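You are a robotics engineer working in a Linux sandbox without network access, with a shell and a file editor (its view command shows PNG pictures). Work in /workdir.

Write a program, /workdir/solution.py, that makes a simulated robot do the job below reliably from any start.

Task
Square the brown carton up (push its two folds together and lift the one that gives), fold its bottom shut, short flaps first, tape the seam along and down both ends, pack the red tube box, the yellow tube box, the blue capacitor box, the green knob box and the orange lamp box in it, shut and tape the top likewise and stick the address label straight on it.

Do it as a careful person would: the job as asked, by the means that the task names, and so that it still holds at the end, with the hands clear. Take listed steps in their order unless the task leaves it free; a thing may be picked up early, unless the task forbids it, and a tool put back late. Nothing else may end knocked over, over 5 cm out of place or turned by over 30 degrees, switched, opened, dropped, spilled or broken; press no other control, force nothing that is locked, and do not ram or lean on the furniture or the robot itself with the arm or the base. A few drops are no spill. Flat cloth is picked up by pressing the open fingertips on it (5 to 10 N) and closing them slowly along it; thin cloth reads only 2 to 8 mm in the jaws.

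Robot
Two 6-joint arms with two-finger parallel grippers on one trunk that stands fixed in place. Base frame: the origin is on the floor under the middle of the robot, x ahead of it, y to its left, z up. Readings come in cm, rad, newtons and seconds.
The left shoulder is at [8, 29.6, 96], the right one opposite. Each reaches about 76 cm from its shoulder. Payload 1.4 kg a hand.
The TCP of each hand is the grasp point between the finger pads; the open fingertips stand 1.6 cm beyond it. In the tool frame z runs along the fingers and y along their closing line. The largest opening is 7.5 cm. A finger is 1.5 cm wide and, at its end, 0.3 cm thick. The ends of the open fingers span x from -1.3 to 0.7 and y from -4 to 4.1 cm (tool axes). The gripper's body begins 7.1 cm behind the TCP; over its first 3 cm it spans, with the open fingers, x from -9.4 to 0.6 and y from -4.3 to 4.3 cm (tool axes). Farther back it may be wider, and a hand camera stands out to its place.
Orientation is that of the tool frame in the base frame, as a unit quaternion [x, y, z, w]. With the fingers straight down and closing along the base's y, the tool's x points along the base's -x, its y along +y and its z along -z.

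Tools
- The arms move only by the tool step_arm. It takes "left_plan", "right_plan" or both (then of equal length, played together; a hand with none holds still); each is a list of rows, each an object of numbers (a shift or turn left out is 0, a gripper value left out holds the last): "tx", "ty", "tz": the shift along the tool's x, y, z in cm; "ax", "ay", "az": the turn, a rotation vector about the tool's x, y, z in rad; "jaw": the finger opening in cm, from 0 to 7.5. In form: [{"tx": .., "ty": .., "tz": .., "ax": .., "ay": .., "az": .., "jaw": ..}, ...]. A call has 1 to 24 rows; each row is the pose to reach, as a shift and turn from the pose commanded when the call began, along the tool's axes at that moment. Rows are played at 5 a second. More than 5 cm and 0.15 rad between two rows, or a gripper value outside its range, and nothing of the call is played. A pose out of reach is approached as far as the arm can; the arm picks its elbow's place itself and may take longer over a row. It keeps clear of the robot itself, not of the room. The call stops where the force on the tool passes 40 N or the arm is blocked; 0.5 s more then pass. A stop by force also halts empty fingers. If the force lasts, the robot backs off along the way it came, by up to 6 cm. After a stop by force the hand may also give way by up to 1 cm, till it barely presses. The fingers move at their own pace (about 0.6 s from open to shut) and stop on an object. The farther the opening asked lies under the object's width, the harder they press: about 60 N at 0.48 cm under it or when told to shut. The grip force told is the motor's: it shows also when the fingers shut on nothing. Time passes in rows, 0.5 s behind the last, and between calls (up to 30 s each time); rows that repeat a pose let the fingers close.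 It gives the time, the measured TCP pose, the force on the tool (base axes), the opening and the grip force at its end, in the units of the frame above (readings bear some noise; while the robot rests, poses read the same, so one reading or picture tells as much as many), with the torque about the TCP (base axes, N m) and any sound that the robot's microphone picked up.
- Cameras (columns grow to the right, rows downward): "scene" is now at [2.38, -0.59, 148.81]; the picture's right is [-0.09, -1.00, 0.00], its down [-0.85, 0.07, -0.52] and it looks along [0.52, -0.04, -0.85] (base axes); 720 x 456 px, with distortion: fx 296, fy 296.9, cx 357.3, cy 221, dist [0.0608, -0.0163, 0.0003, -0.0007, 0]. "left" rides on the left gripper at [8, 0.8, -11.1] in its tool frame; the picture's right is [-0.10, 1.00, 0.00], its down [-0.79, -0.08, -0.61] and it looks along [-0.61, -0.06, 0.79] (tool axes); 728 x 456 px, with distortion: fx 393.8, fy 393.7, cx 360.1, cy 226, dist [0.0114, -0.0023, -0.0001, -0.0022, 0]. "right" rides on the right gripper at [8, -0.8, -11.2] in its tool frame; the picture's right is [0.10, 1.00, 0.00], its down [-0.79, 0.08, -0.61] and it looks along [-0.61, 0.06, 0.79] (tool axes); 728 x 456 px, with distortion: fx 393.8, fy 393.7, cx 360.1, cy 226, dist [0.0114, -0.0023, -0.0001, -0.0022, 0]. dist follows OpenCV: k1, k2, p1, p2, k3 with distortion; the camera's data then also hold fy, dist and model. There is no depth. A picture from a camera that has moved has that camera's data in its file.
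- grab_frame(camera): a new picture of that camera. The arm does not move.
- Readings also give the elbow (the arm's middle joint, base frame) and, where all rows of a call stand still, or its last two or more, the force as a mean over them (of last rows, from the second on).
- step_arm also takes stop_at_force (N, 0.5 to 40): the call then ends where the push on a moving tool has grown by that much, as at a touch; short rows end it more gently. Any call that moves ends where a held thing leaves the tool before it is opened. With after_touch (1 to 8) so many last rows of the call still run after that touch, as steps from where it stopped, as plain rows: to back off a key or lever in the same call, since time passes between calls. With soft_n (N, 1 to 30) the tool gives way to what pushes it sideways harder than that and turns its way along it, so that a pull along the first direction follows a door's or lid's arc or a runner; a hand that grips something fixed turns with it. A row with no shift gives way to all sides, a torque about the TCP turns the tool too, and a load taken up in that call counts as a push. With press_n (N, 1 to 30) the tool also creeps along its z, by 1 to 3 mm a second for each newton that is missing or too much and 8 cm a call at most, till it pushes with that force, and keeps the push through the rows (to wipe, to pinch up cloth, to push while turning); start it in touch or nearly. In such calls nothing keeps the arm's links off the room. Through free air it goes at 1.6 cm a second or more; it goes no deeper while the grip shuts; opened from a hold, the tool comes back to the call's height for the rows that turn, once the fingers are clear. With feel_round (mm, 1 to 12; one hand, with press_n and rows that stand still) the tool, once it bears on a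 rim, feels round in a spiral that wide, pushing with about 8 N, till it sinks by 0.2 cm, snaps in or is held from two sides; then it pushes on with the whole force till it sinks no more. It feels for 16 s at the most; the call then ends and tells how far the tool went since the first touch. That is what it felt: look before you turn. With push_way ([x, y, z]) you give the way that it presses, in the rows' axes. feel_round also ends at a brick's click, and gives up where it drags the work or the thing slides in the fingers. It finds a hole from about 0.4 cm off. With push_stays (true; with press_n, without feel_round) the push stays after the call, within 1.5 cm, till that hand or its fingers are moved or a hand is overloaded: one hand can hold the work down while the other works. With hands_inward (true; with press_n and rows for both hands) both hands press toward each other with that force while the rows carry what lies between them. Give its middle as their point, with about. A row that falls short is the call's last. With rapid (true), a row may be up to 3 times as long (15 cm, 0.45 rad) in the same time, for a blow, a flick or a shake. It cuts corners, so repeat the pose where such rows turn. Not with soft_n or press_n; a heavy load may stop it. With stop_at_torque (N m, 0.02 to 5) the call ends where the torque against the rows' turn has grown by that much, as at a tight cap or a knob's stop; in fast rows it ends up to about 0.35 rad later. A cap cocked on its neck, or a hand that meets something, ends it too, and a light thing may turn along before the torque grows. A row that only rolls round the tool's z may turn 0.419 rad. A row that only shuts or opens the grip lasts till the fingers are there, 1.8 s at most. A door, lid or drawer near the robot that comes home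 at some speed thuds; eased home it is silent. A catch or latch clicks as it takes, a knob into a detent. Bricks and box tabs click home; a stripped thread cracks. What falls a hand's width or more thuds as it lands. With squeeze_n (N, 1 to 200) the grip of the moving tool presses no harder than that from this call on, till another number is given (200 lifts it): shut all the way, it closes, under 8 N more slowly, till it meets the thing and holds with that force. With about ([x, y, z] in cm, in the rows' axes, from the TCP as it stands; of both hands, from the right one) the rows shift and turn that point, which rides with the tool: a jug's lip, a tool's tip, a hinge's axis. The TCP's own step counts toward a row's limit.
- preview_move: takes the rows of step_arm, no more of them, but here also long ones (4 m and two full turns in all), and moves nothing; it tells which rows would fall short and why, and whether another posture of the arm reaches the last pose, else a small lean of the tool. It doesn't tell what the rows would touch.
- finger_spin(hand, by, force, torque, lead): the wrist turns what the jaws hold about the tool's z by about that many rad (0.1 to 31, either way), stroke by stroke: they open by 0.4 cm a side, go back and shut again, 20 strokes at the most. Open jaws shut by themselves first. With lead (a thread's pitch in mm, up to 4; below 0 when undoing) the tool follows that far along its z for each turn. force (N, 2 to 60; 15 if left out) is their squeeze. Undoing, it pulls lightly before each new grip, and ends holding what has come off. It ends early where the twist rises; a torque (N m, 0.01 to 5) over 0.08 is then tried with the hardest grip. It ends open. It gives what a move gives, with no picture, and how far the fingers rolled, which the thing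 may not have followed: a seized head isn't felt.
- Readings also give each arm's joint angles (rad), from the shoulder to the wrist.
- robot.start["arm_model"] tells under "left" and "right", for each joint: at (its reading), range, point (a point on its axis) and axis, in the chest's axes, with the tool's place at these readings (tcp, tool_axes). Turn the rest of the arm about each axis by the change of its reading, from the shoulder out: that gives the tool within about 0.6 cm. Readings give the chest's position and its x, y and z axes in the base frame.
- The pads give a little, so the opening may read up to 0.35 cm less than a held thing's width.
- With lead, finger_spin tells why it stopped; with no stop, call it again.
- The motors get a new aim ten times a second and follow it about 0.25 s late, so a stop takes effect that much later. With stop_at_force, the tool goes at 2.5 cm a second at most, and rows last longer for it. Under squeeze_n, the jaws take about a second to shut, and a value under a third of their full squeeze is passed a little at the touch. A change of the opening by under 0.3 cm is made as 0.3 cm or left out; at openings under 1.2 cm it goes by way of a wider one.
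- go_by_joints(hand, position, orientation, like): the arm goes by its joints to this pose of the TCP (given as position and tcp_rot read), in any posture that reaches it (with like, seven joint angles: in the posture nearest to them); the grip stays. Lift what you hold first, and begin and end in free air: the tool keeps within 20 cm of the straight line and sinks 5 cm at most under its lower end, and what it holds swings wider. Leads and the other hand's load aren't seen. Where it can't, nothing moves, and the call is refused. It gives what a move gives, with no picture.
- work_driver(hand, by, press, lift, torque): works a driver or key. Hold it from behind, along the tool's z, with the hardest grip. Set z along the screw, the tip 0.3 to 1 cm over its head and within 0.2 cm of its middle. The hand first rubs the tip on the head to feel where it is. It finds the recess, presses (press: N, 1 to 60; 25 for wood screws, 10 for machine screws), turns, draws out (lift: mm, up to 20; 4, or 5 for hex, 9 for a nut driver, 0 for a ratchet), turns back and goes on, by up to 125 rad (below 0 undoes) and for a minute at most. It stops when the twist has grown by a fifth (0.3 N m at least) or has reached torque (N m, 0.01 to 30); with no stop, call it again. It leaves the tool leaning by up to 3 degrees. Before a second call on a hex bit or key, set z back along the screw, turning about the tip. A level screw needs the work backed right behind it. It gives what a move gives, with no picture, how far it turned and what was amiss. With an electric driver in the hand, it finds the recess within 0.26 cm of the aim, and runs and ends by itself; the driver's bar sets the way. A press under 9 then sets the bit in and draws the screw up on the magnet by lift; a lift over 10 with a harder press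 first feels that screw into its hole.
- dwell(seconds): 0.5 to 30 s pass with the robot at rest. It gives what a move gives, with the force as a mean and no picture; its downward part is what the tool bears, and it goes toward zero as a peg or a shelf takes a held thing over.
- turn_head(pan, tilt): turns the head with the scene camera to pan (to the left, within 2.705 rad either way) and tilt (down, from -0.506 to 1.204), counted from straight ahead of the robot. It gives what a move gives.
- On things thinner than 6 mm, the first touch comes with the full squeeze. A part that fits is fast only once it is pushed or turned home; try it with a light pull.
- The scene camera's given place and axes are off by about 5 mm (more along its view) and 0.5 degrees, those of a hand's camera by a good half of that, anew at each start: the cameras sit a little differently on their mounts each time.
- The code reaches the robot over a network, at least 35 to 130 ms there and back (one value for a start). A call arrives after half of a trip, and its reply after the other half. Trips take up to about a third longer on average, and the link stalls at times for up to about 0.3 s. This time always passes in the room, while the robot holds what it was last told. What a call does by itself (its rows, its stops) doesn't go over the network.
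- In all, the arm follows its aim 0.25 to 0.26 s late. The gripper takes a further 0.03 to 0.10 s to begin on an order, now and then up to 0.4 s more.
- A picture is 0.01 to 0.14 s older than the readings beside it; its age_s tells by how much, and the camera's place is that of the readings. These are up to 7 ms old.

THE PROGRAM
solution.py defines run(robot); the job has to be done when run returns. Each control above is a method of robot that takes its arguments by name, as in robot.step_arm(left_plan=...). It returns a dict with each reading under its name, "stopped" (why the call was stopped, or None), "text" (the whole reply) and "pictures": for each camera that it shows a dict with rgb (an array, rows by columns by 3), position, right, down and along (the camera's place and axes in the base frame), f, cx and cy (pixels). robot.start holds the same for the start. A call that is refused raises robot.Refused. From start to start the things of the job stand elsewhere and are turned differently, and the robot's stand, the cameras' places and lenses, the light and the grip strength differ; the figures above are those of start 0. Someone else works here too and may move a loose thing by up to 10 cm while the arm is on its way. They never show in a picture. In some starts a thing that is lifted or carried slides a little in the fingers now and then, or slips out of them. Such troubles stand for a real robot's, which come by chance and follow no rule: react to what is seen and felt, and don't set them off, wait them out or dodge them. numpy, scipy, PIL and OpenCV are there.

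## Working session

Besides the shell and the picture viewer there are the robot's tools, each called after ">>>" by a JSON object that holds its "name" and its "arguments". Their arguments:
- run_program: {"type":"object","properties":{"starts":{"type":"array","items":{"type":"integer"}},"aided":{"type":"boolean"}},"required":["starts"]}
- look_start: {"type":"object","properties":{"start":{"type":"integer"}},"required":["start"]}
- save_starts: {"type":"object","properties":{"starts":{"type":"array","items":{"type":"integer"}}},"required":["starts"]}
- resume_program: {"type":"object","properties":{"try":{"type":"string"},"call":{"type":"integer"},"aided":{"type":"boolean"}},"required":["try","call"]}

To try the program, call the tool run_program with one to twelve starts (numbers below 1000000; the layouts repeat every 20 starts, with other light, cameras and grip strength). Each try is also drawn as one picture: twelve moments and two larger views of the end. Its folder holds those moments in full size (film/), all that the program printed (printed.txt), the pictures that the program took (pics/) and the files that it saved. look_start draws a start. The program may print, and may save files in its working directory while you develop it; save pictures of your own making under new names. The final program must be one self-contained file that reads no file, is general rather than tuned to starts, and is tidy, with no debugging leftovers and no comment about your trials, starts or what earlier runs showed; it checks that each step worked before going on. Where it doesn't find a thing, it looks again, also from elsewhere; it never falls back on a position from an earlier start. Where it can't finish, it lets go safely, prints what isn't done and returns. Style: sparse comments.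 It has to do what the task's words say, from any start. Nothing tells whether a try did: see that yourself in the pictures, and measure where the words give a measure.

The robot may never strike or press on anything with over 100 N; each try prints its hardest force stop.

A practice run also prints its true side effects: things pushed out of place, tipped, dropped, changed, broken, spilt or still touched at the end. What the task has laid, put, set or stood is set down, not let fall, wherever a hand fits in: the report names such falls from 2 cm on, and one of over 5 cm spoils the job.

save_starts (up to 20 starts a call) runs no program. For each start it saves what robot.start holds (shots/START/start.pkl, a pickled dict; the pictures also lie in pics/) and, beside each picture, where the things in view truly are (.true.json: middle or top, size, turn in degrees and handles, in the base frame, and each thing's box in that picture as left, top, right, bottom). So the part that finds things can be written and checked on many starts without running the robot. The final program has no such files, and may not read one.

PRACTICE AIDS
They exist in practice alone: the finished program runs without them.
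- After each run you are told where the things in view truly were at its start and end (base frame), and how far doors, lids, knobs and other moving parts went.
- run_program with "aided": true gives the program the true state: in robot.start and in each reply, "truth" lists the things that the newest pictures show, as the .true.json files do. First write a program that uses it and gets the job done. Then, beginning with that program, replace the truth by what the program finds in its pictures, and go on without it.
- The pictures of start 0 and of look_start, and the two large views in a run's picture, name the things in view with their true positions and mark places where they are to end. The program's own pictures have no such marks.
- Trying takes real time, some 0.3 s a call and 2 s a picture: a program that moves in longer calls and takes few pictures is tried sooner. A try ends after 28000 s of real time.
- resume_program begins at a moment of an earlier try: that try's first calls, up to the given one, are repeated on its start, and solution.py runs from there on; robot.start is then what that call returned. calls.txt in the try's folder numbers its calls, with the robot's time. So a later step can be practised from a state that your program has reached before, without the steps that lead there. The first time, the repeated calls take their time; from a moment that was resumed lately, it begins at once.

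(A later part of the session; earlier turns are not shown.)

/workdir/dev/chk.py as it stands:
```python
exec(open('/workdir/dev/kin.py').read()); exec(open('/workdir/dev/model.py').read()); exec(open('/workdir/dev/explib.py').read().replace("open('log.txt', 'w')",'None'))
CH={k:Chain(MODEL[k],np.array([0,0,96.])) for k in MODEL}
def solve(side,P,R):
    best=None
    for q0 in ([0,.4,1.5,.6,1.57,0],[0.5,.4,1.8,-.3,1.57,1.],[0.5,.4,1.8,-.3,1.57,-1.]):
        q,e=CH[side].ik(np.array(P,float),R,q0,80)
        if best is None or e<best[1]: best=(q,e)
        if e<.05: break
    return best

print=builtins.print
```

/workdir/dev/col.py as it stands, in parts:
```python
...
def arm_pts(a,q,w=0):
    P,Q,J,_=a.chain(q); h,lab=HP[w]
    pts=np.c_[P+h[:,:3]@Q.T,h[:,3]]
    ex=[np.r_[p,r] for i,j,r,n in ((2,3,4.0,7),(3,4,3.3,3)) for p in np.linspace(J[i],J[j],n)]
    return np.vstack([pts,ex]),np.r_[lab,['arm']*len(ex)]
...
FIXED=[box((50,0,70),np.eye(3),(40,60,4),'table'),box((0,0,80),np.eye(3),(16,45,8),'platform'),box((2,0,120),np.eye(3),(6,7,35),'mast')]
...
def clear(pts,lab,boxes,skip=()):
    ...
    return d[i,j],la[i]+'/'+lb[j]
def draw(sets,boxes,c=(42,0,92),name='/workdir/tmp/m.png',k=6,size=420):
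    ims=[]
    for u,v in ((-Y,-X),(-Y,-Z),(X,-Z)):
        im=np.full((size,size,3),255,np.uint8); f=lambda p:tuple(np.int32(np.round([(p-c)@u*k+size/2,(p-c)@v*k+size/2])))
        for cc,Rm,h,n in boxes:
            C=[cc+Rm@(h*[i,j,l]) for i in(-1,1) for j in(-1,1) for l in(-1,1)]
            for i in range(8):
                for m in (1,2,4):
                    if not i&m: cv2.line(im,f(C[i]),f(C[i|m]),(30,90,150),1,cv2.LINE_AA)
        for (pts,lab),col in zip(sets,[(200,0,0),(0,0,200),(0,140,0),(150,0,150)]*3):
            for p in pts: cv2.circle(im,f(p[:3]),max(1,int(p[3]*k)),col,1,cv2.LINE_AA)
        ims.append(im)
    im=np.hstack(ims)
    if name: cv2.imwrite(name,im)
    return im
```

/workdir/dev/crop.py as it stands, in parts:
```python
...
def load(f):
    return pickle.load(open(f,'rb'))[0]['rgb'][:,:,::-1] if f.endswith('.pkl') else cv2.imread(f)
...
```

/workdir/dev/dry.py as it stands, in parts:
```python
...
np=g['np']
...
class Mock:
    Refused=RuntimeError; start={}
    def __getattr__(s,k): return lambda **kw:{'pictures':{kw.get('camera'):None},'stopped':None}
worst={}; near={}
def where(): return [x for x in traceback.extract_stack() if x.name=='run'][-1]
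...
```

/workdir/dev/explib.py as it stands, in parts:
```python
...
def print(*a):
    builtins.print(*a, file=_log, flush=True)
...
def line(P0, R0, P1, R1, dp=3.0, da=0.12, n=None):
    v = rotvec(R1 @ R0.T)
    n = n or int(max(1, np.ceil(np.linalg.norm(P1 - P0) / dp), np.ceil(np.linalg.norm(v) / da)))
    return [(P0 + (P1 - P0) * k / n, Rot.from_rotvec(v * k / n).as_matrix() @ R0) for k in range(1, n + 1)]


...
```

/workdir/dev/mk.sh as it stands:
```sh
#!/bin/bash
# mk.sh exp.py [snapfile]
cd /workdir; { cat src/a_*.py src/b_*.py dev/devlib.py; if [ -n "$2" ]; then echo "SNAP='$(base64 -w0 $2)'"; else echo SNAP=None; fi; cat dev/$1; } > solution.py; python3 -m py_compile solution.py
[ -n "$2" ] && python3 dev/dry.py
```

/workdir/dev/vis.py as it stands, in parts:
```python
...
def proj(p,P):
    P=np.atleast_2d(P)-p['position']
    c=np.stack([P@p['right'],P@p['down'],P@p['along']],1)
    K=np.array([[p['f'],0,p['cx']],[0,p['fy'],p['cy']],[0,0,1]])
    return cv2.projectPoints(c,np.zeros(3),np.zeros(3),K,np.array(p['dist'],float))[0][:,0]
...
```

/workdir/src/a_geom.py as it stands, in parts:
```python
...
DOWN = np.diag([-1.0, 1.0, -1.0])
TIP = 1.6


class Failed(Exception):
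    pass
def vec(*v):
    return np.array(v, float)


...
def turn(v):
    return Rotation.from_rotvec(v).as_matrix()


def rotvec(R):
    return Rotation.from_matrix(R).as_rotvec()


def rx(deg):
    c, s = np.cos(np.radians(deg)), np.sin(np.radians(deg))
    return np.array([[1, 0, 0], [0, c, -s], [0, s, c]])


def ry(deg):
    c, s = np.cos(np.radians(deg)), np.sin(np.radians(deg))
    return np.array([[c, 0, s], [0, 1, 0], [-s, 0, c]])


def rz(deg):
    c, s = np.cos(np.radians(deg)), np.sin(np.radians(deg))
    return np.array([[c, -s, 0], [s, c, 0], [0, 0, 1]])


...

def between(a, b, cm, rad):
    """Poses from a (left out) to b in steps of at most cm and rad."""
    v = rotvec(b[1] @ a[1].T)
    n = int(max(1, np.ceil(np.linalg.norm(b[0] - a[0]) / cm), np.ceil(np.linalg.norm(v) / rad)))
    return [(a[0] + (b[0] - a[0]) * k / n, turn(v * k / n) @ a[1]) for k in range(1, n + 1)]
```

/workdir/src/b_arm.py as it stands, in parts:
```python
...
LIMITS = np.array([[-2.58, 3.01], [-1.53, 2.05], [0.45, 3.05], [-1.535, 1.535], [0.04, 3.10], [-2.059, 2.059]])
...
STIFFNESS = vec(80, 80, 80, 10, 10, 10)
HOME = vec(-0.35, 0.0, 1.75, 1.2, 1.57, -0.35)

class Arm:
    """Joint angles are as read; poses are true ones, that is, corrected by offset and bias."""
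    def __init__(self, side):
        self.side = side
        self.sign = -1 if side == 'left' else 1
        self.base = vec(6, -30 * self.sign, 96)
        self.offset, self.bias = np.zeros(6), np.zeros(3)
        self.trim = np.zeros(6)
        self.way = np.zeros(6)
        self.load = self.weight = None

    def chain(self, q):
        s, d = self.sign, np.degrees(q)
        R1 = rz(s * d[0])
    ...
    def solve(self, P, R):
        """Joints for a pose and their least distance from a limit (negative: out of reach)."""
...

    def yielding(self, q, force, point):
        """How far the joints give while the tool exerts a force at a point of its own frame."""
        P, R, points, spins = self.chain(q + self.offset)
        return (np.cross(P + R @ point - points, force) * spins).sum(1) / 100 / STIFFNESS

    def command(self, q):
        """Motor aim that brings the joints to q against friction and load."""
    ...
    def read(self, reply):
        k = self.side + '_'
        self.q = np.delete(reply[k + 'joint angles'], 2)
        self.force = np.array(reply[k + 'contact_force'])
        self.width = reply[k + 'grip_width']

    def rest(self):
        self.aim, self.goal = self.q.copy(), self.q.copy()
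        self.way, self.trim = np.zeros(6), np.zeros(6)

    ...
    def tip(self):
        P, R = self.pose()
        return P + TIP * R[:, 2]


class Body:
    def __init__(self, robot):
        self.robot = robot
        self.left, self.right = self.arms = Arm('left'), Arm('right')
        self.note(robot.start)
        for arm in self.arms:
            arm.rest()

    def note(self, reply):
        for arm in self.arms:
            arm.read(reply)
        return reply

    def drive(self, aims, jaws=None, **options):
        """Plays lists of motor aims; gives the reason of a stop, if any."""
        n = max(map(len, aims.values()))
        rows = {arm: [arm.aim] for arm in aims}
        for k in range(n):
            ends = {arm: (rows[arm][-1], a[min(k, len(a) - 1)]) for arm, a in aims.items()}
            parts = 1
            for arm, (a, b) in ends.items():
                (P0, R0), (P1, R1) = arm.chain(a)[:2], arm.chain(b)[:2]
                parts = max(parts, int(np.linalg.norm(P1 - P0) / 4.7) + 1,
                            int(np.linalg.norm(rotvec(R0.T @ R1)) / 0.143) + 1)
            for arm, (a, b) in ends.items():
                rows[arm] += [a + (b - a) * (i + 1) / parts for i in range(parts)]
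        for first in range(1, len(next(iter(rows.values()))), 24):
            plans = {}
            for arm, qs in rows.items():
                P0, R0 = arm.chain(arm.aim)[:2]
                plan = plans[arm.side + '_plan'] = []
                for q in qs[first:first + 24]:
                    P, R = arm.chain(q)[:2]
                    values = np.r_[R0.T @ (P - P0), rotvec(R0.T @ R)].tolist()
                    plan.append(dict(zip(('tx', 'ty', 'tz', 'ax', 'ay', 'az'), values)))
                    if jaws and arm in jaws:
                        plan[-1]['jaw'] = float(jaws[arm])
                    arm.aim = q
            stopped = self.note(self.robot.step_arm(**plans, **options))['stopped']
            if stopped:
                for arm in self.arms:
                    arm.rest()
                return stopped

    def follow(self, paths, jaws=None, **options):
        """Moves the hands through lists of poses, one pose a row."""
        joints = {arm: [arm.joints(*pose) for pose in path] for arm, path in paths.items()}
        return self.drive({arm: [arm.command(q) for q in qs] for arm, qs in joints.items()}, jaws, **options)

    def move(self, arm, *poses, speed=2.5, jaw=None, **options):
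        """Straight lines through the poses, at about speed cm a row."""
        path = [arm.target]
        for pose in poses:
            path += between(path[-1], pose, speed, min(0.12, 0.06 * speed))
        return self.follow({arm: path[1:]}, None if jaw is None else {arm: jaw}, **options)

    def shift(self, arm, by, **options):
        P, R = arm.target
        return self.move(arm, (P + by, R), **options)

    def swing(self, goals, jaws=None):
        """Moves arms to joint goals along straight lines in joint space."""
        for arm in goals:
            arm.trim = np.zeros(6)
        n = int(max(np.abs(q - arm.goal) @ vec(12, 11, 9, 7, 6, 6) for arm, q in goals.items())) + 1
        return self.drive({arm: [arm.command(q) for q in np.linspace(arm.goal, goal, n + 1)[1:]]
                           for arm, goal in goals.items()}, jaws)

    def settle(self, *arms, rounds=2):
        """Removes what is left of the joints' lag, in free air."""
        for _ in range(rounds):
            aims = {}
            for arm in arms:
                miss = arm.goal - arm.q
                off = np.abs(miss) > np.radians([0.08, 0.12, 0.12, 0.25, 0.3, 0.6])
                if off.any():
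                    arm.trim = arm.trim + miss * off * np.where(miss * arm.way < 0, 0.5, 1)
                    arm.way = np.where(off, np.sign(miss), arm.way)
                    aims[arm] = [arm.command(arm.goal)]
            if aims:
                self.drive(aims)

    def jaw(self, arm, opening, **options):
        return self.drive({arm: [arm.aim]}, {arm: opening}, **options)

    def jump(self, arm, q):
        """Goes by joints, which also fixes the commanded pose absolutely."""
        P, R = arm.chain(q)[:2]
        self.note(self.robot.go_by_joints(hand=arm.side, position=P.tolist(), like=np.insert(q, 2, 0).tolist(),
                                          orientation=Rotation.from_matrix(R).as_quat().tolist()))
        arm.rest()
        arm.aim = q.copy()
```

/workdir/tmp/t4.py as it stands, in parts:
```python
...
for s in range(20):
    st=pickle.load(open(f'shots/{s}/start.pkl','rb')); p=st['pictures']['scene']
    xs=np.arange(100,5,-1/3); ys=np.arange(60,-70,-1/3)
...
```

```bash
cd /workdir
cat > tmp/s11.py <<'E'
exec(open('/workdir/dev/col.py').read())
O=vec(42,-3,0)
for z in (88.5,80.5):
 for h in (12.4,8.8):
  for a in (L,R):
   for be,ro in ((30,-90),(50,-90),(70,-90),(30,90),(50,90),(70,90)):
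    s=''
    for phi in range(-90,91,15):
        W=rz(phi); q,room=a.solve(*tip(O+W@vec(0,-a.sign*h,z),W@rx(a.sign*be)@rz(ro)@DOWN))
        c=clear(*arm_pts(a,q,7.5),FIXED)[0] if room>0 else 9
        s+='%4d%s'%(max(-9,np.degrees(room)),'*' if c<1 else ' ')
    if h>10 or z>85: print(z,h,a.side[0],be,'%3d'%ro,s)
E
python3 tmp/s11.py
```

```text
88.5 12.4 l 30 -90   -9   -9   -9   -9    0   22   38   51   57   53   55   54   43 
88.5 12.4 l 50 -90   -9   -9   -9   -9   -9   22   39   48   35   30   33*  43*  41*
88.5 12.4 l 70 -90   -9   -9   -9   -9   -9    7   19   30   17   10   13*  27*  21*
88.5 12.4 l 30  90   -9   -9   -9   -9   -3   24   14   -6   -9   -9   -9   -9    7 
88.5 12.4 l 50  90   -9   -9   -9   -9   -9   23   18   -7   -9   -9   -9   -9   10*
88.5 12.4 l 70  90   -9   -9   -9   -9   -9   10   17   -9   -9   -9   -9   -9    4*
88.5 12.4 r 30 -90    3   -9   -9   -9   -9    5   24   20   -4   -9   -9   -9   -9 
88.5 12.4 r 50 -90    6*  -9   -9   -9   -9    8   33   13   -9   -9   -9   -9   -9 
88.5 12.4 r 70 -90    0   -9   -9   -9   -9    3   18   -5   -9   -9   -9   -9   -9 
88.5 12.4 r 30  90   49   51   45   45   51   48   35   19    0   -9   -9   -9   -9 
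88.5 12.4 r 50  90   43*  31*  23*  24   32   42   36   12   -9   -9   -9   -9   -9 
88.5 12.4 r 70  90   23*  14*   3*   4   15   22   17   -9   -9   -9   -9   -9   -9 
88.5 8.8 l 30 -90   -9   -9   -9   -9    5   24   39   51   59   62   60   54   44 
88.5 8.8 l 50 -90   -9   -9   -9   -9   -5   29   41   51   42   37   40   48*  44*
88.5 8.8 l 70 -90   -9   -9   -9   -9   -9   17   21   35   23   17   20   31*  25*
88.5 8.8 l 30  90   -9   -9   -9   -9    4   26    8   -9   -9   -9   -9   -9    1 
88.5 8.8 l 50  90   -9   -9   -9   -9   -8   30   10   -9   -9   -9   -9   -9    1*
88.5 8.8 l 70  90   -9   -9   -9   -9   -9   18    3   -9   -9   -9   -9   -9   -9 
88.5 8.8 r 30 -90   -3   -9   -9   -9   -9   -1   18   24    3   -9   -9   -9   -9 
88.5 8.8 r 50 -90   -2   -9   -9   -9   -9    0   24   21   -9   -9   -9   -9   -9 
88.5 8.8 r 70 -90   -9   -9   -9   -9   -9   -9   17    5   -9   -9   -9   -9   -9 
88.5 8.8 r 30  90   50   57   53   53   58   49   37   23    6   -9   -9   -9   -9 
88.5 8.8 r 50  90   46*  36*  30   30   37   45   38   20   -9   -9   -9   -9   -9 
88.5 8.8 r 70  90   27*  18*  10   10   19   26   18    0   -9   -9   -9   -9   -9 
80.5 12.4 l 30 -90   -9   -9   -9   -9   17   35   54   57   47   43   45*  53*  60*
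80.5 12.4 l 50 -90   -9   -9   -9   -9    1   25   39   41   28   22   25*  36*  41*
80.5 12.4 l 70 -90   -9   -9   -9   -9   -9    7*  19*  30*  14*   0*   7*  24*  21*
80.5 12.4 l 30  90   -9   -9   -9   -9   12   32   14   -6   -9   -9   -9   -9    7*
80.5 12.4 l 50  90   -9   -9   -9   -9   -9   35   18   -7   -9   -9   -9   -9   10*
80.5 12.4 l 70  90   -9   -9   -9   -9   -9   19*  17*  -9   -9   -9   -9   -9    4*
80.5 12.4 r 30 -90    3*  -9   -9   -9   -9    5   24   34   11   -9   -9   -9   -9 
80.5 12.4 r 50 -90    6*  -9   -9   -9   -9    8   33   25   -9   -9   -9   -9   -9 
80.5 12.4 r 70 -90    0   -9   -9   -9   -9    3*  18*   2*  -9   -9   -9   -9   -9 
80.5 12.4 r 30  90   51*  40*  35*  35   41   52   44   26   10   -9   -9   -9   -9 
80.5 12.4 r 50  90   39*  23*  14*  14   24   41   36   13   -4   -9   -9   -9   -9 
80.5 12.4 r 70  90   23*  10*  -8   -7   12*  22*  17*  -9   -9   -9   -9   -9   -9 
```

```bash
cd /workdir && ls runs/048_start10/film; python3 -c "
import cv2; im=cv2.imread('runs/048_start10/film.png'); print(im.shape)"
```

```text
00_305s.png
01_306s.png
02_316s.png
03_317s.png
04_320s.png
05_321s.png
06_324s.png
07_325s.png
08_327s.png
09_330s.png
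10_344s.png
11_344s.png
(1000, 1280, 3)
```

View /workdir/runs/048_start10/film.png

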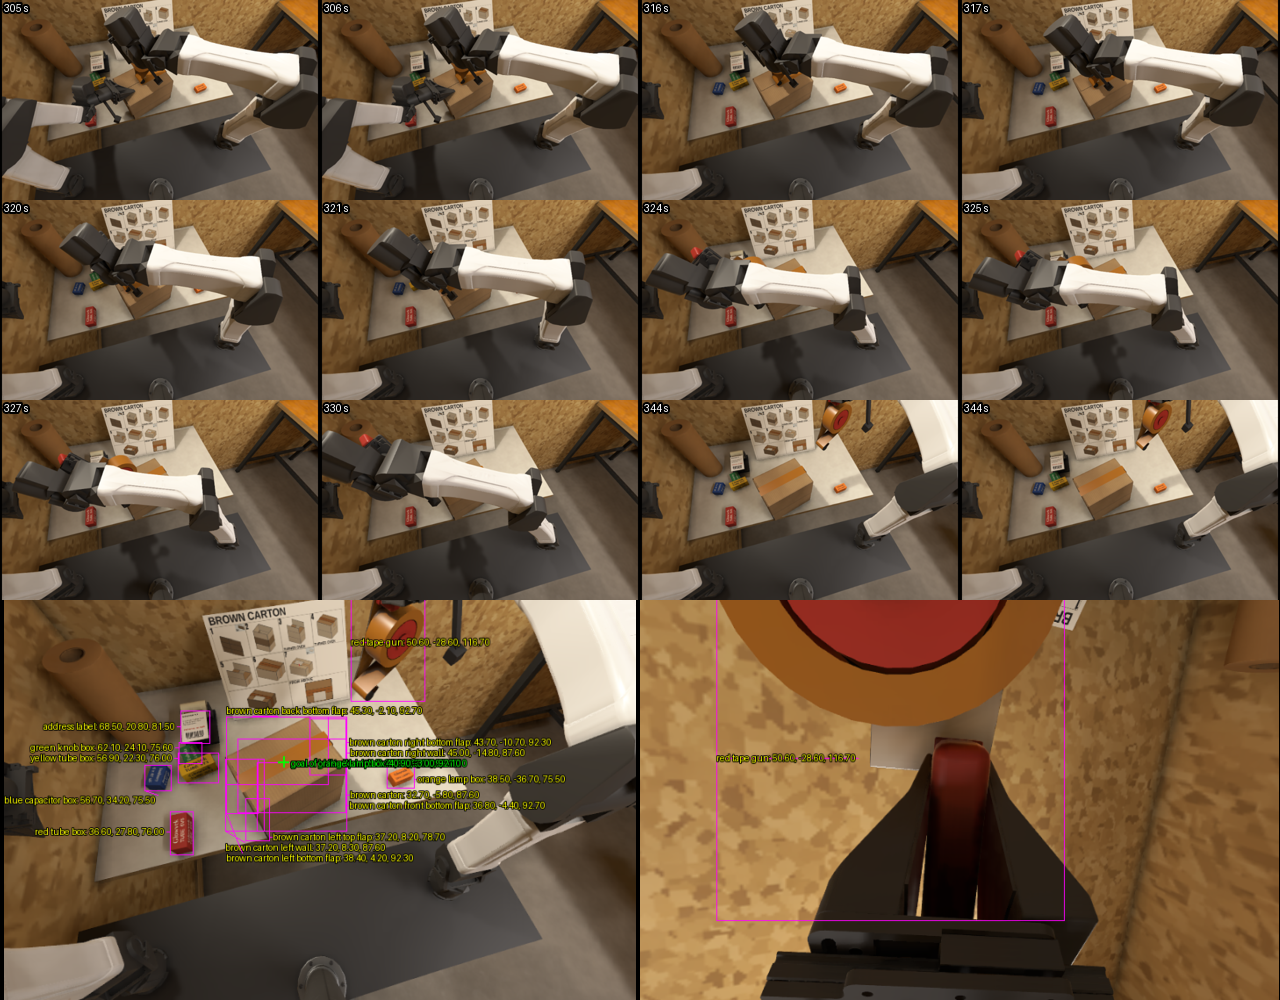

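```bash
cd /workdir && cat dev/vis.py | head -50; cat > tmp/o1.py <<'E'
import pickle,numpy as np,cv2,sys
def ortho(p,z=74,x0=5,x1=95,y0=-65,y1=65,k=3):
    xs=np.arange(x1,x0,-1/k); ys=np.arange(y1,y0,-1/k); Xg,Yg=np.meshgrid(xs,ys,indexing='ij')
    P=np.stack([Xg,Yg,np.full_like(Xg,z)],-1).reshape(-1,3); C=np.column_stack([p['right'],p['down'],p['along']])
    v=(P-p['position'])@C; K=np.array([[p['f'],0,p['cx']],[0,p['fy'],p['cy']],[0,0,1]])
    uv=cv2.projectPoints(v,np.zeros(3),np.zeros(3),K,np.array(p['dist'],float))[0].reshape(*Xg.shape,2).astype(np.float32)
    return cv2.remap(np.ascontiguousarray(p['rgb'][:,:,::-1]),uv[...,0],uv[...,1],cv2.INTER_LINEAR)
ims=[]
for s in range(20):
    st=pickle.load(open(f'shots/{s}/start.pkl','rb')); im=ortho(st['pictures']['scene'])
    for x in range(20,91,10): cv2.line(im,(0,(95-x)*3),(6,(95-x)*3),(0,255,0),1)
    for y in range(-60,61,10): cv2.line(im,((65-y)*3,264),((65-y)*3,270),(0,255,0) if y else (0,0,255),1)
    cv2.putText(im,str(s),(10,16),0,0.55,(0,255,255),2); ims.append(im)
cv2.imwrite('tmp/m.png',np.vstack([np.hstack(ims[i:i+4]) for i in range(0,20,4)]))
E
python3 tmp/o1.py
```

```text
exec(open('/workdir/dev/chk.py').read())
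import cv2, glob
def proj(p,P):
    P=np.atleast_2d(P)-p['position']
    c=np.stack([P@p['right'],P@p['down'],P@p['along']],1)
    K=np.array([[p['f'],0,p['cx']],[0,p['fy'],p['cy']],[0,0,1]])
    return cv2.projectPoints(c,np.zeros(3),np.zeros(3),K,np.array(p['dist'],float))[0][:,0]
def ray(p,u,v):
    K=np.array([[p['f'],0,p['cx']],[0,p['fy'],p['cy']],[0,0,1]])
    x,y=cv2.undistortPoints(np.array([[[u,v]]],float),K,p['dist'])[0,0]
    return p['right']*x+p['down']*y+p['along']
def hit(p,u,v,z):
    d=ray(p,u,v); return p['position']+d*(z-p['position'][2])/d[2]
def ortho(p,O,A,B,ra,rb,s=20,grid=True,gain=1.0):
    a=np.arange(ra[0],ra[1],1/s); b=np.arange(rb[1],rb[0],-1/s)
    G=np.array(O)+a[None,:,None]*np.array(A)+b[:,None,None]*np.array(B)
    uv=proj(p,G.reshape(-1,3)).reshape(len(b),len(a),2).astype(np.float32)
    im=cv2.remap(np.ascontiguousarray(p['rgb'][:,:,::-1]),uv[...,0],uv[...,1],cv2.INTER_CUBIC)
    im=(255*(im/255.)**(1/gain)).astype(np.uint8)
    if grid:
        for x in range(int(np.ceil(ra[0]/2)*2),int(ra[1]),2):
            for y in range(int(np.ceil(rb[0]/2)*2),int(rb[1]),2):
                cv2.circle(im,(int((x-ra[0])*s),int((rb[1]-y)*s)),3 if x%10==0 and y%10==0 else 1,(0,0,255) if x==0 and y==0 else (255,255,0),-1)
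    return im
def lastrun(): return sorted(glob.glob('/workdir/runs/*'))[-1]
def ld(n,d=None): return pickle.load(open(f'{d or lastrun()}/{n}.pkl','rb'))
```

View /workdir/tmp/m.png

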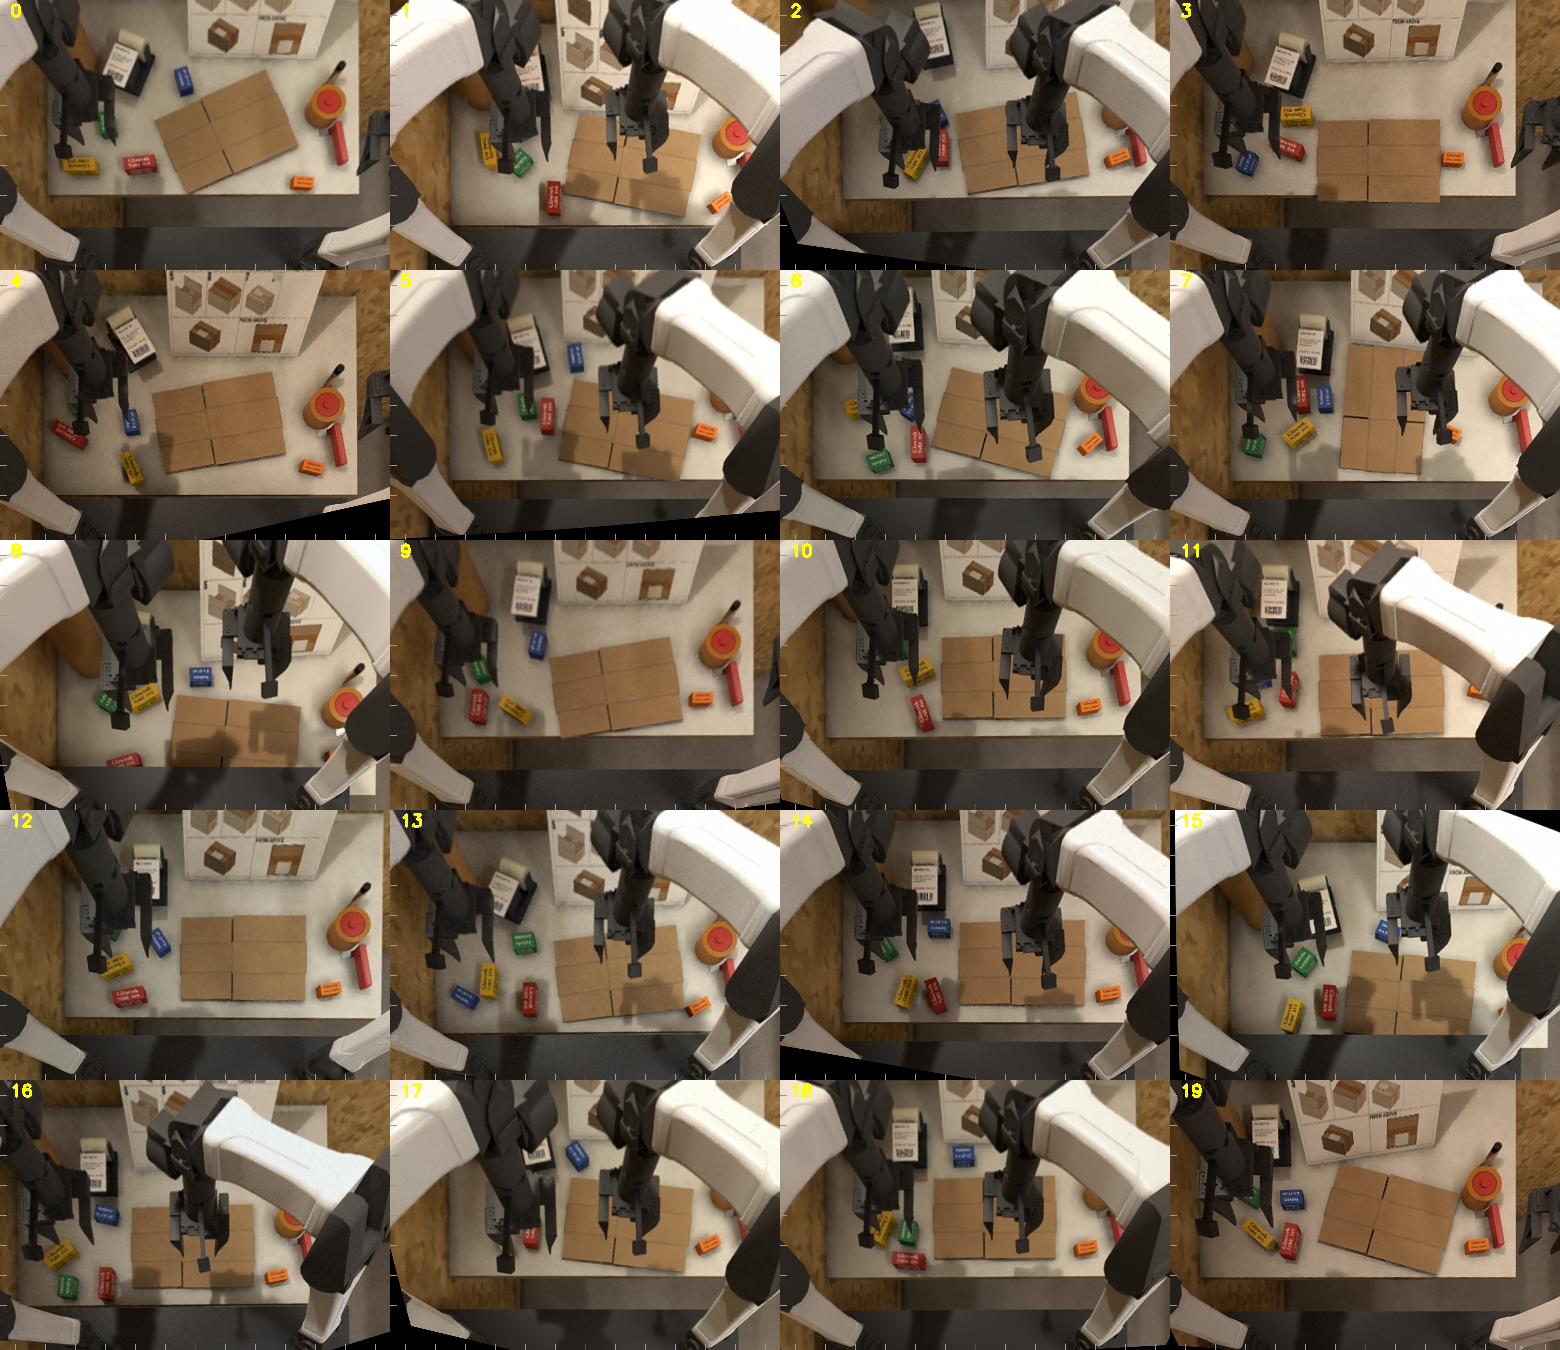

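```bash
cd /workdir && python3 - <<'E'
import pickle,cv2,numpy as np
ims=[]
for s,(x0,y0,x1,y1) in ((0,(120,20,520,260)),(9,(120,10,520,250))):
    p=pickle.load(open(f'shots/{s}/start.pkl','rb'))['pictures']['scene']; im=cv2.resize(p['rgb'][y0:y1,x0:x1,::-1],None,fx=3,fy=3,interpolation=cv2.INTER_CUBIC)
    for x in range(x0,x1,20):
        for y in range(y0-y0%20+20,y1,20): cv2.circle(im,((x-x0)*3+1,(y-y0)*3+1),3 if x%100==0 and y%100==0 else 1,(255,255,0),-1)
    ims.append(im)
cv2.imwrite('tmp/m.png',ims[0])
E
```

```text
(no output)
```

View /workdir/tmp/m.png

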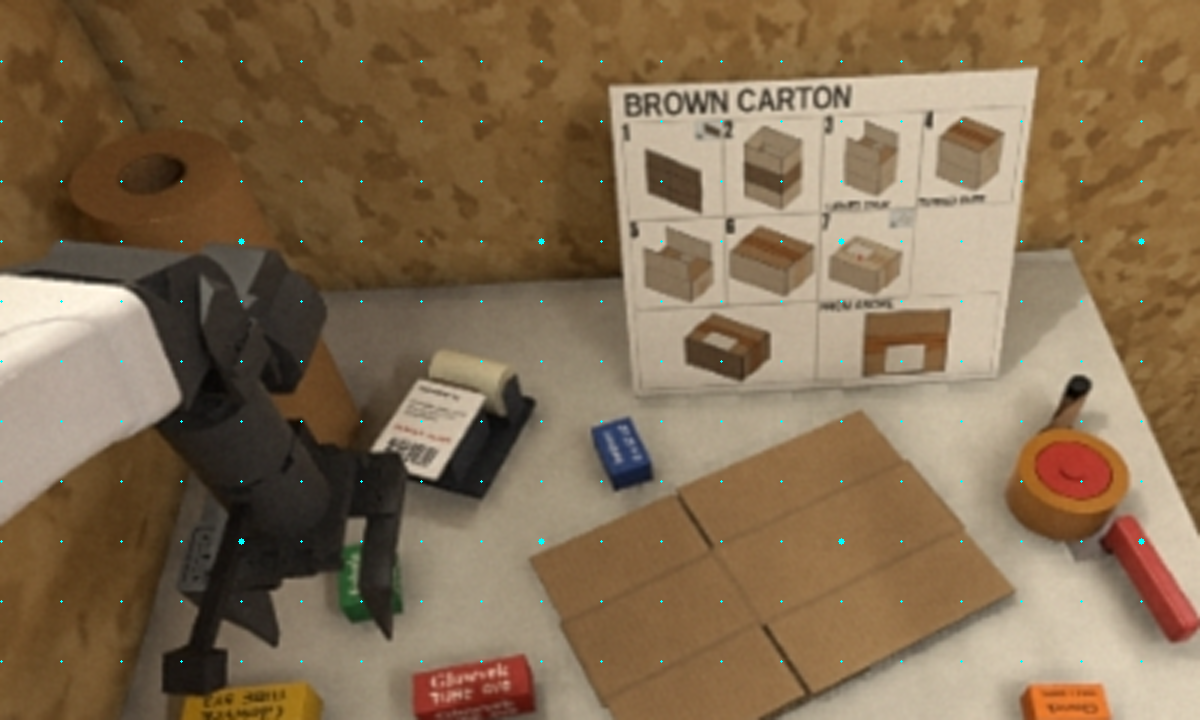

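```bash
cd /workdir && python3 - <<'E'
import pickle,cv2,numpy as np
np.set_printoptions(precision=1,suppress=True)
p=pickle.load(open('shots/0/start.pkl','rb'))['pictures']['scene']
K=np.array([[p['f'],0,p['cx']],[0,p['fy'],p['cy']],[0,0,1]])
def ray(u,v):
    x,y=cv2.undistortPoints(np.array([[[u,v]]],float),K,np.array(p['dist']))[0,0]; return np.array(p['right'])*x+np.array(p['down'])*y+p['along']
def hit(u,v,z): d=ray(u,v); return p['position']+d*(z-p['position'][2])/d[2]
f=lambda u,v:(120+(u-1)/3,20+(v-1)/3)
a,b=hit(*f(633,397),74.5),hit(*f(998,381),74.5); print('card foot',a,b,np.linalg.norm(a-b))
for z in (100,103,106,109,112): a,b=hit(*f(609,86),z),hit(*f(1039,69),z); print(z,a,b,np.linalg.norm(a-b))
print('table back',hit(*f(330,292),74),hit(*f(1072,251),74),'left',hit(*f(130,690),74),hit(*f(183,500),74))
print('feeder base',[hit(*f(*q),74.5) for q in ((483,497),(535,398),(405,482))],'roll',[hit(*f(*q),82) for q in ((437,362),(512,380))])
print('label',[hit(*f(*q),81.5) for q in ((420,379),(486,396),(436,480),(374,447))])
for z in (100,110,114,120): print('paper top',z,hit(*f(155,173),z),np.linalg.norm(hit(*f(70,190),z)-hit(*f(240,165),z)))
print('paper foot',hit(*f(357,425),74))
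print('flange',hit(358,447,88),hit(332,447,88),hit(358,420,88)); print('platform',hit(200,325,88),hit(560,305,88),hit(620,440,88))
E
```

```text
card foot [75.6  2.3 74.5] [ 74.4 -39.5  74.5] 41.77897984695478
100 [ 91.3   1.9 100. ] [ 90.2 -40.1 100. ] 42.03801522867877
103 [ 85.8   1.8 103. ] [ 84.8 -37.7 103. ] 39.454240475840486
106 [ 80.3   1.6 106. ] [ 79.4 -35.3 106. ] 36.87046572300222
109 [ 74.9   1.5 109. ] [ 74.  -32.8 109. ] 34.28669097016394
112 [ 69.4   1.3 112. ] [ 68.6 -30.4 112. ] 31.70291621732566
table back [96.3 38.5 74. ] [ 96.2 -54.5  74. ] left [43.2 49.2 74. ] [65.1 49.3 74. ]
feeder base [array([62.6, 18.5, 74.5]), array([76.4, 13.3, 74.5]), array([65.3, 26.8, 74.5])] roll [array([74.8, 22.1, 82. ]), array([71.6, 14.3, 82. ])]
label [array([73. , 23.9, 81.5]), array([70.1, 17. , 81.5]), array([59.4, 21.3, 81.5]), array([64. , 27.6, 81.5])]
paper top 100 [ 80.   41.7 100. ] 13.741717447381028
paper top 110 [ 64.1  33.1 110. ] 10.926368656686284
paper top 114 [ 57.7  29.6 114. ] 9.800229140408387
paper top 120 [ 48.2  24.4 120. ] 8.11101986599155
paper foot [74.3 32.9 74. ]
flange [-3.1 -0.3 88. ] [-2.7  3.9 88. ] [ 0.4 -0.6 88. ]
platform [18.3 28.8 88. ] [ 16.2 -42.6  88. ] [ -5.2 -42.3  88. ]
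```

```bash
cd /workdir
mkdir -p old && cp -r src old/src0 && cp dev/devlib.py dev/dry.py dev/mk.sh old/ && python3 - <<'E'
s=open('/workdir/src/a_geom.py').read()
s=s.replace("""TIP = 1.6

""","""TIP = 1.6
TABLE = 74.0

""",1)
s=s.replace('''def between(a, b, cm, rad):
    """Poses from a (left out) to b in steps of at most cm and rad."""
    v = rotvec(b[1] @ a[1].T)
    n = int(max(1, np.ceil(np.linalg.norm(b[0] - a[0]) / cm), np.ceil(np.linalg.norm(v) / rad)))
    return [(a[0] + (b[0] - a[0]) * k / n, turn(v * k / n) @ a[1]) for k in range(1, n + 1)]
''','''def compose(a, b):
    return a[0] + a[1] @ b[0], a[1] @ b[1]


def inverse(pose):
    return -pose[1].T @ pose[0], pose[1].T


def raised(pose, cm):
    return pose[0] + cm * Z, pose[1]


def blend(a, b, share):
    return a[0] + (b[0] - a[0]) * share, turn(rotvec(b[1] @ a[1].T) * share) @ a[1]


def heading(R):
    return np.degrees(np.arctan2(R[1, 0], R[0, 0]))


def steps(a, b, n):
    """n values from a (left out) to b."""
    return list(np.linspace(a, b, n + 1)[1:])
''')
open('/workdir/src/a_geom.py','w').write(s)

s=open('/workdir/src/b_arm.py').read()
a=s[:s.index('class Body:')]
a=a.replace("""        self.load = self.weight = None

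    def chain""","""        self.load = self.weight = None
        self.held = np.zeros((0, 4))

    def chain""")
a=a.replace('''    def yielding(''','''    def balls(self, q):
        """Centres and radii of balls that cover the arm and what it holds."""
        P, R, points, _ = self.chain(q + self.offset)
        fingers = [FINGER * vec(1, s, 1, 1) + vec(0, s * self.width / 2, 0, 0) for s in (-1, 1)]
        hand = np.vstack(fingers + [PALM, self.held])
        links = np.vstack([np.linspace(points[2], points[3], 6), points[4]])
        return np.vstack([P + hand[:, :3] @ R.T, links]) + self.bias, np.r_[hand[:, 3], [4.2] * 6, 3.5]

    def hand(self, swing, lean, roll=0):
        """Leans the fingers forward, swings them inward and rolls them, mirrored for the two arms."""
        return rz(self.sign * swing) @ ry(-lean) @ rz(self.sign * roll) @ DOWN

    def yielding(''')
a=a.replace("HOME = vec(","""FINGER = np.array([[-0.3, 0.2, 0.9, 0.8], [-1.3, 0.4, -1.3, 1.6], [-1.5, 0.6, -4, 1.9], [-4.8, 0.6, -4.5, 1.9]])
PALM = np.array([[x, y, -8, 2.4] for x in (-1.4, -7.4) for y in (-2.4, 2.4)] + [[-4.4, 0, -12, 3.3], [-4.4, 0, -15, 3.3]]
                + [[9, 0, -12.3, 2.8], [5, 0, -13.5, 1.6], [1.5, 0, -13.5, 1.6]])
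HOME = vec(""")
b='''class Body:
    def __init__(self, robot):
        self.robot = robot
        self.left, self.right = self.arms = Arm('left'), Arm('right')
        self.room = {'platform': (vec(0, 0, 80), np.eye(3), vec(17, 44, 8)),
                     'mast': (vec(-3, 0, 125), np.eye(3), vec(4, 4, 40)),
                     'table': (vec(60, 0, TABLE - 10), np.eye(3), vec(50, 70, 10))}
        self.heard = ''
        self.note(robot.start)
        for arm in self.arms:
            arm.rest()

    def note(self, reply):
        for arm in self.arms:
            arm.read(reply)
        self.heard += ''.join(line for line in reply['text'].splitlines() if line.startswith('heard'))
        return reply

    def drive(self, aims, jaws=None, **options):
        """Plays lists of motor aims."""
        n = max(map(len, aims.values()))
        rows = {arm: [arm.aim] for arm in aims}
        for k in range(n):
            ends = {arm: (rows[arm][-1], a[min(k, len(a) - 1)]) for arm, a in aims.items()}
            parts = 1
            for arm, (a, b) in ends.items():
                (P0, R0), (P1, R1) = arm.chain(a)[:2], arm.chain(b)[:2]
                parts = max(parts, int(np.linalg.norm(P1 - P0) / 4.7) + 1,
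                            int(np.linalg.norm(rotvec(R0.T @ R1)) / 0.143) + 1)
            for arm, (a, b) in ends.items():
                rows[arm] += steps(a, b, parts)
        for first in range(1, len(next(iter(rows.values()))), 24):
            plans = {}
            for arm, qs in rows.items():
                start = inverse(arm.chain(arm.aim)[:2])
                plan = plans[arm.side + '_plan'] = []
                for q in qs[first:first + 24]:
                    P, R = compose(start, arm.chain(q)[:2])
                    plan.append(dict(zip(('tx', 'ty', 'tz', 'ax', 'ay', 'az'), np.r_[P, rotvec(R)].tolist())))
                    if jaws and arm in jaws:
                        plan[-1]['jaw'] = float(jaws[arm])
                    arm.aim = q
            stopped = self.note(self.robot.step_arm(**plans, **options))['stopped']
            if stopped:
                for arm in self.arms:
                    arm.rest()
                raise Failed(stopped)

    def track(self, frames, jaws=None, at=vec(0, 0, TIP), **options):
        """Plays one frame a row; a frame gives for each arm a pose and the force to exert at a tool point."""
        joints = [{arm: arm.joints(*pose) for arm, (pose, _) in frame.items()} for frame in frames]
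        aims = {arm: [] for arm in frames[0]}
        for frame, qs in zip(frames, joints):
            for arm, (_, force) in frame.items():
                arm.load = None if force is None else (force, at)
                aims[arm].append(arm.command(qs[arm]))
        self.drive(aims, jaws, **options)

    def glide(self, goals, speed=2.0, jaws=None, **options):
        """Straight lines to poses, at about speed cm a row and without any force."""
        starts = {arm: arm.target for arm in goals}
        n = 1 + int(max(max(np.linalg.norm(goals[arm][0] - P) / speed,
                            np.linalg.norm(rotvec(goals[arm][1] @ R.T)) / min(0.12, 0.06 * speed))
                        for arm, (P, R) in starts.items()))
        self.track([{arm: (blend(starts[arm], goals[arm], s), None) for arm in goals} for s in steps(0, 1, n)],
                   jaws, **options)

    def move(self, arm, *poses, **options):
        for pose in poses:
            self.glide({arm: pose}, **options)

    def shift(self, arm, by, **options):
        P, R = arm.target
        self.glide({arm: (P + by, R)}, **options)

    def press(self, forces, rows=5, at=vec(0, 0, TIP)):
        """Changes the forces that the hands exert where they stand."""
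        old = {arm: arm.load[0] if arm.load else np.zeros(3) for arm in forces}
        self.track([{arm: (arm.target, old[arm] + (force - old[arm]) * s) for arm, force in forces.items()}
                    for s in steps(0, 1, rows)], at=at)

    def settle(self, *arms, rounds=2):
        """Removes what is left of the joints' lag, in free air."""
        for _ in range(rounds):
            aims = {}
            for arm in arms:
                miss = arm.goal - arm.q
                off = np.abs(miss) > np.radians([0.08, 0.12, 0.12, 0.25, 0.3, 0.6])
                if off.any():
                    arm.trim = arm.trim + miss * off * np.where(miss * arm.way < 0, 0.5, 1)
                    arm.way = np.where(off, np.sign(miss), arm.way)
                    aims[arm] = [arm.command(arm.goal)]
            if aims:
                self.drive(aims)

    def jaws(self, openings, **options):
        self.drive({arm: [arm.aim] for arm in openings}, openings, **options)

    def gauge(self, arm, without=()):
        """A function that tells how far the arm is from everything else at given joints."""
        centres, frames, halves = map(np.array, zip(*(v for k, v in self.room.items() if k not in without)))
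        other = self.left if arm is self.right else self.right
        others, sizes = other.balls(other.goal)

        def clearance(q):
            points, radii = arm.balls(q)
            d = np.abs((points - centres[:, None]) @ frames) - halves[:, None]
            to_blocks = np.linalg.norm(np.maximum(d, 0), axis=2) + np.minimum(d.max(2), 0)
            to_other = np.linalg.norm(points - others[:, None], axis=2) - sizes[:, None]
            return (np.vstack([to_blocks, to_other]) - radii).min()
        return clearance

    def route(self, arm, goal):
        """Joint angles along a clear way to the goal."""
        clearance, start = self.gauge(arm), arm.goal
        first, last = clearance(start), clearance(goal)

        def line(a, b):
            return steps(a, b, int(np.abs(b - a) @ vec(12, 11, 9, 7, 6, 5)) + 1)

        def clear(q):
            return clearance(q) > min(3, first - 0.3 + 4 * np.abs(q - start).sum(), last - 0.3 + 4 * np.abs(q - goal).sum())

        rng = np.random.default_rng(0)
        for spread in (0, 0.15, 0.3, 0.3, 0.5, 0.5, 0.8, 0.8):
            ways = []
            for k in range(150 if spread else 1):
                vias = np.array([start, goal] if k % 2 else [(start + goal) / 2])
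                vias = np.clip(vias + spread * rng.normal(size=vias.shape) * vec(0.6, 0.7, 0.8, 1, 1, 1),
                               LIMITS[:, 0] + 0.12, LIMITS[:, 1] - 0.12)
                stops = [start, *vias, goal]
                if all(map(clear, vias)):
                    ways.append([q for a, b in zip(stops, stops[1:]) for q in line(a, b)])
            for way in sorted(ways, key=len):
                if all(map(clear, way[1::3] + way[2::3] + way[::3])):
                    return way
        raise Failed(f'no clear way for the {arm.side} arm')

    def travel(self, arm, goal, jaw=None):
        """Takes an arm to a pose or to joint angles, round whatever is in the way."""
        goal = arm.joints(*goal) if isinstance(goal, tuple) else goal
        arm.trim, arm.load = np.zeros(6), None
        if jaw is not None and jaw < arm.width - 0.3:
            self.jaws({arm: jaw})
        if np.abs(goal - arm.goal).max() > 1e-3:
            self.drive({arm: [arm.command(q) for q in self.route(arm, goal)]})
        if jaw is not None and jaw > arm.width + 0.3:
            self.jaws({arm: jaw})

    def jump(self, arm, q):
        """Goes by joints, which also fixes the commanded pose absolutely."""
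        P, R = arm.chain(q)[:2]
        self.note(self.robot.go_by_joints(hand=arm.side, position=P.tolist(), like=np.insert(q, 2, 0).tolist(),
                                          orientation=Rotation.from_matrix(R).as_quat().tolist()))
        arm.rest()
        arm.aim = q.copy()
'''
open('/workdir/src/b_arm.py','w').write(a+b)
E
python3 - <<'E'
import pickle
st=pickle.load(open('/workdir/shots/10/start.pkl','rb')); print(st.keys()); print(st['text'][:600])
import json; t=json.load(open('/workdir/shots/10/pics/000_scene.true.json'))
for x in (t['things'] if isinstance(t,dict) else t): print(x)
E
```

```text
dict_keys(['stopped', 'text', 'time_s', 'left_position', 'left_tcp_rot', 'left_contact_force', 'left_moment', 'left_grip_width', 'left_finger_force', 'left_joint angles', 'left_elbow', 'right_position', 'right_tcp_rot', 'right_contact_force', 'right_moment', 'right_grip_width', 'right_finger_force', 'right_joint angles', 'right_elbow', 'chest position', 'chest axes', 'head pan, tilt', 'pictures', 'arm_model'])
time_s: 0.0
left_position: [35.04, 18.35, 95.58]
left_tcp_rot: [0.006, 1.0, 0.004, 0.001]
left_contact_force: [-0.3, 0.0, -0.5]
left_moment: [-0.02, -0.05, -0.05]
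left_grip_width: 7.51
left_finger_force: 0.1
left_joint angles: [0.34, 0.319, 0.0, 1.548, 1.276, 1.58, 0.328]
left_elbow: [15.69, 26.6, 121.11]
right_position: [31.32, -11.43, 95.73]
right_tcp_rot: [-0.007, 1.0, -0.002, 0.004]
right_contact_force: [-0.2, -0.1, -0.1]
right_moment: [0.02, 0.02, 0.01]
right_grip_width: 7.51
right_finger_force: 0.0
right_joint angles: [0.564, 0.298, 0.0, 1.569, 1.267, 1.58, 0.55]
right_elbow: [14.19, -24
{'name': 'brown carton', 'centre': [49.0, -0.7, 74.2], 'size': [24.0, 10.1, 0.4], 'yaw': -90.0, 'tilt': 0, 'foot_top_z': [74.0, 74.3]}
{'name': 'red tube box', 'centre': [36.5, 17.1, 76.0], 'size': [4.0, 10.0, 4.0], 'yaw': -71.0, 'tilt': 0, 'foot_top_z': [74.0, 78.0], 'box': [230, 232, 267, 278]}
{'name': 'brown carton inside', 'top': [44.5, -0.7, 82.8], 'size': [22.8, 15.8], 'yaw': -90.0}
{'name': 'yellow tube box', 'centre': [49.8, 18.7, 76.0], 'size': [4.0, 10.0, 4.0], 'yaw': -156.0, 'tilt': 0, 'foot_top_z': [74.0, 78.0], 'box': [214, 192, 260, 230]}
{'name': 'blue capacitor box', 'centre': [56.7, 34.2, 75.5], 'size': [4.5, 7.0, 3.0], 'yaw': 75.0, 'tilt': 0, 'foot_top_z': [74.0, 77.0]}
{'name': 'green knob box', 'centre': [59.4, 24.4, 75.6], 'size': [5.0, 7.0, 3.2], 'yaw': -100.0, 'tilt': 0, 'foot_top_z': [74.0, 77.2], 'box': [218, 180, 225, 200]}
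{'name': 'orange lamp box', 'centre': [38.5, -36.7, 75.5], 'size': [3.5, 6.5, 3.0], 'yaw': -170.0, 'tilt': 0, 'foot_top_z': [74.0, 77.0], 'box': [436, 189, 467, 214]}
{'name': 'address label', 'centre': [68.5, 20.8, 81.5], 'size': [7.6, 11.4, 0.0], 'yaw': -90.0, 'tilt': 0, 'foot_top_z': [81.4, 81.6], 'box': [201, 126, 233, 156]}
{'name': 'brown carton back bottom flap', 'centre': [39.6, -17.7, 75.2], 'handles': [[36.1, -21.6, 75.2]], 'moves': 'turns', 'axis': [0.0, -1.0, 0.0], 'pivot': [43.9, -17.7, 75.2], 'now': 0.0, 'shut_open': [90.0, 0.0], 'box': [336, 191, 430, 239]}
{'name': 'brown carton front bottom flap', 'centre': [39.6, -0.7, 74.2], 'handles': [[36.1, 3.2, 74.2]], 'moves': 'turns', 'axis': [0.0, 1.0, 0.0], 'pivot': [43.9, -0.7, 74.2], 'now': 0.0, 'shut_open': [90.0, 0.0], 'box': [276, 212, 367, 256]}
{'name': 'brown carton left bottom flap', 'centre': [40.0, 2.8, 74.9], 'handles': [[36.5, 0.1, 75.0]], 'moves': 'turns', 'axis': [0.0, -1.0, 0.03], 'pivot': [44.3, 2.8, 74.9], 'now': 0.0, 'shut_open': [90.0, 0.0], 'box': [271, 209, 340, 254]}
{'name': 'brown carton back wall', 'centre': [49.0, -17.7, 75.2], 'moves': 'turns', 'axis': [-1.0, 0.0, 0.0], 'pivot': [49.0, -29.7, 75.0], 'now': 178.0, 'shut_open': [90.0, 0.0], 'box': [326, 162, 420, 210]}
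{'name': 'brown carton left wall', 'centre': [49.0, 2.8, 74.9], 'moves': 'turns', 'axis': [-1.0, 0.0, 0.0], 'pivot': [49.0, -5.7, 75.0], 'now': 2.0, 'shut_open': [90.0, 0.0], 'box': [266, 180, 334, 225]}
{'name': 'brown carton back top flap', 'centre': [58.4, -17.7, 75.2], 'handles': [[61.9, -17.7, 75.2]], 'moves': 'turns', 'axis': [0.0, 1.0, 0.0], 'pivot': [54.1, -17.7, 75.2], 'now': 0.0, 'shut_open': [90.0, 0.0], 'box': [321, 141, 407, 179]}
{'name': 'brown carton left top flap', 'centre': [58.0, 2.8, 74.9], 'handles': [[61.5, 2.8, 74.9]], 'moves': 'turns', 'axis': [0.0, 1.0, -0.03], 'pivot': [53.7, 2.8, 74.9], 'now': 0.0, 'shut_open': [90.0, 0.0], 'box': [263, 158, 326, 195]}
{'name': 'brown carton front top flap', 'centre': [58.4, -0.7, 74.2], 'handles': [[61.9, -0.7, 74.2]], 'moves': 'turns', 'axis': [0.0, -1.0, 0.0], 'pivot': [54.1, -0.7, 74.2], 'now': 0.0, 'shut_open': [90.0, 0.0], 'box': [269, 158, 327, 181]}
```

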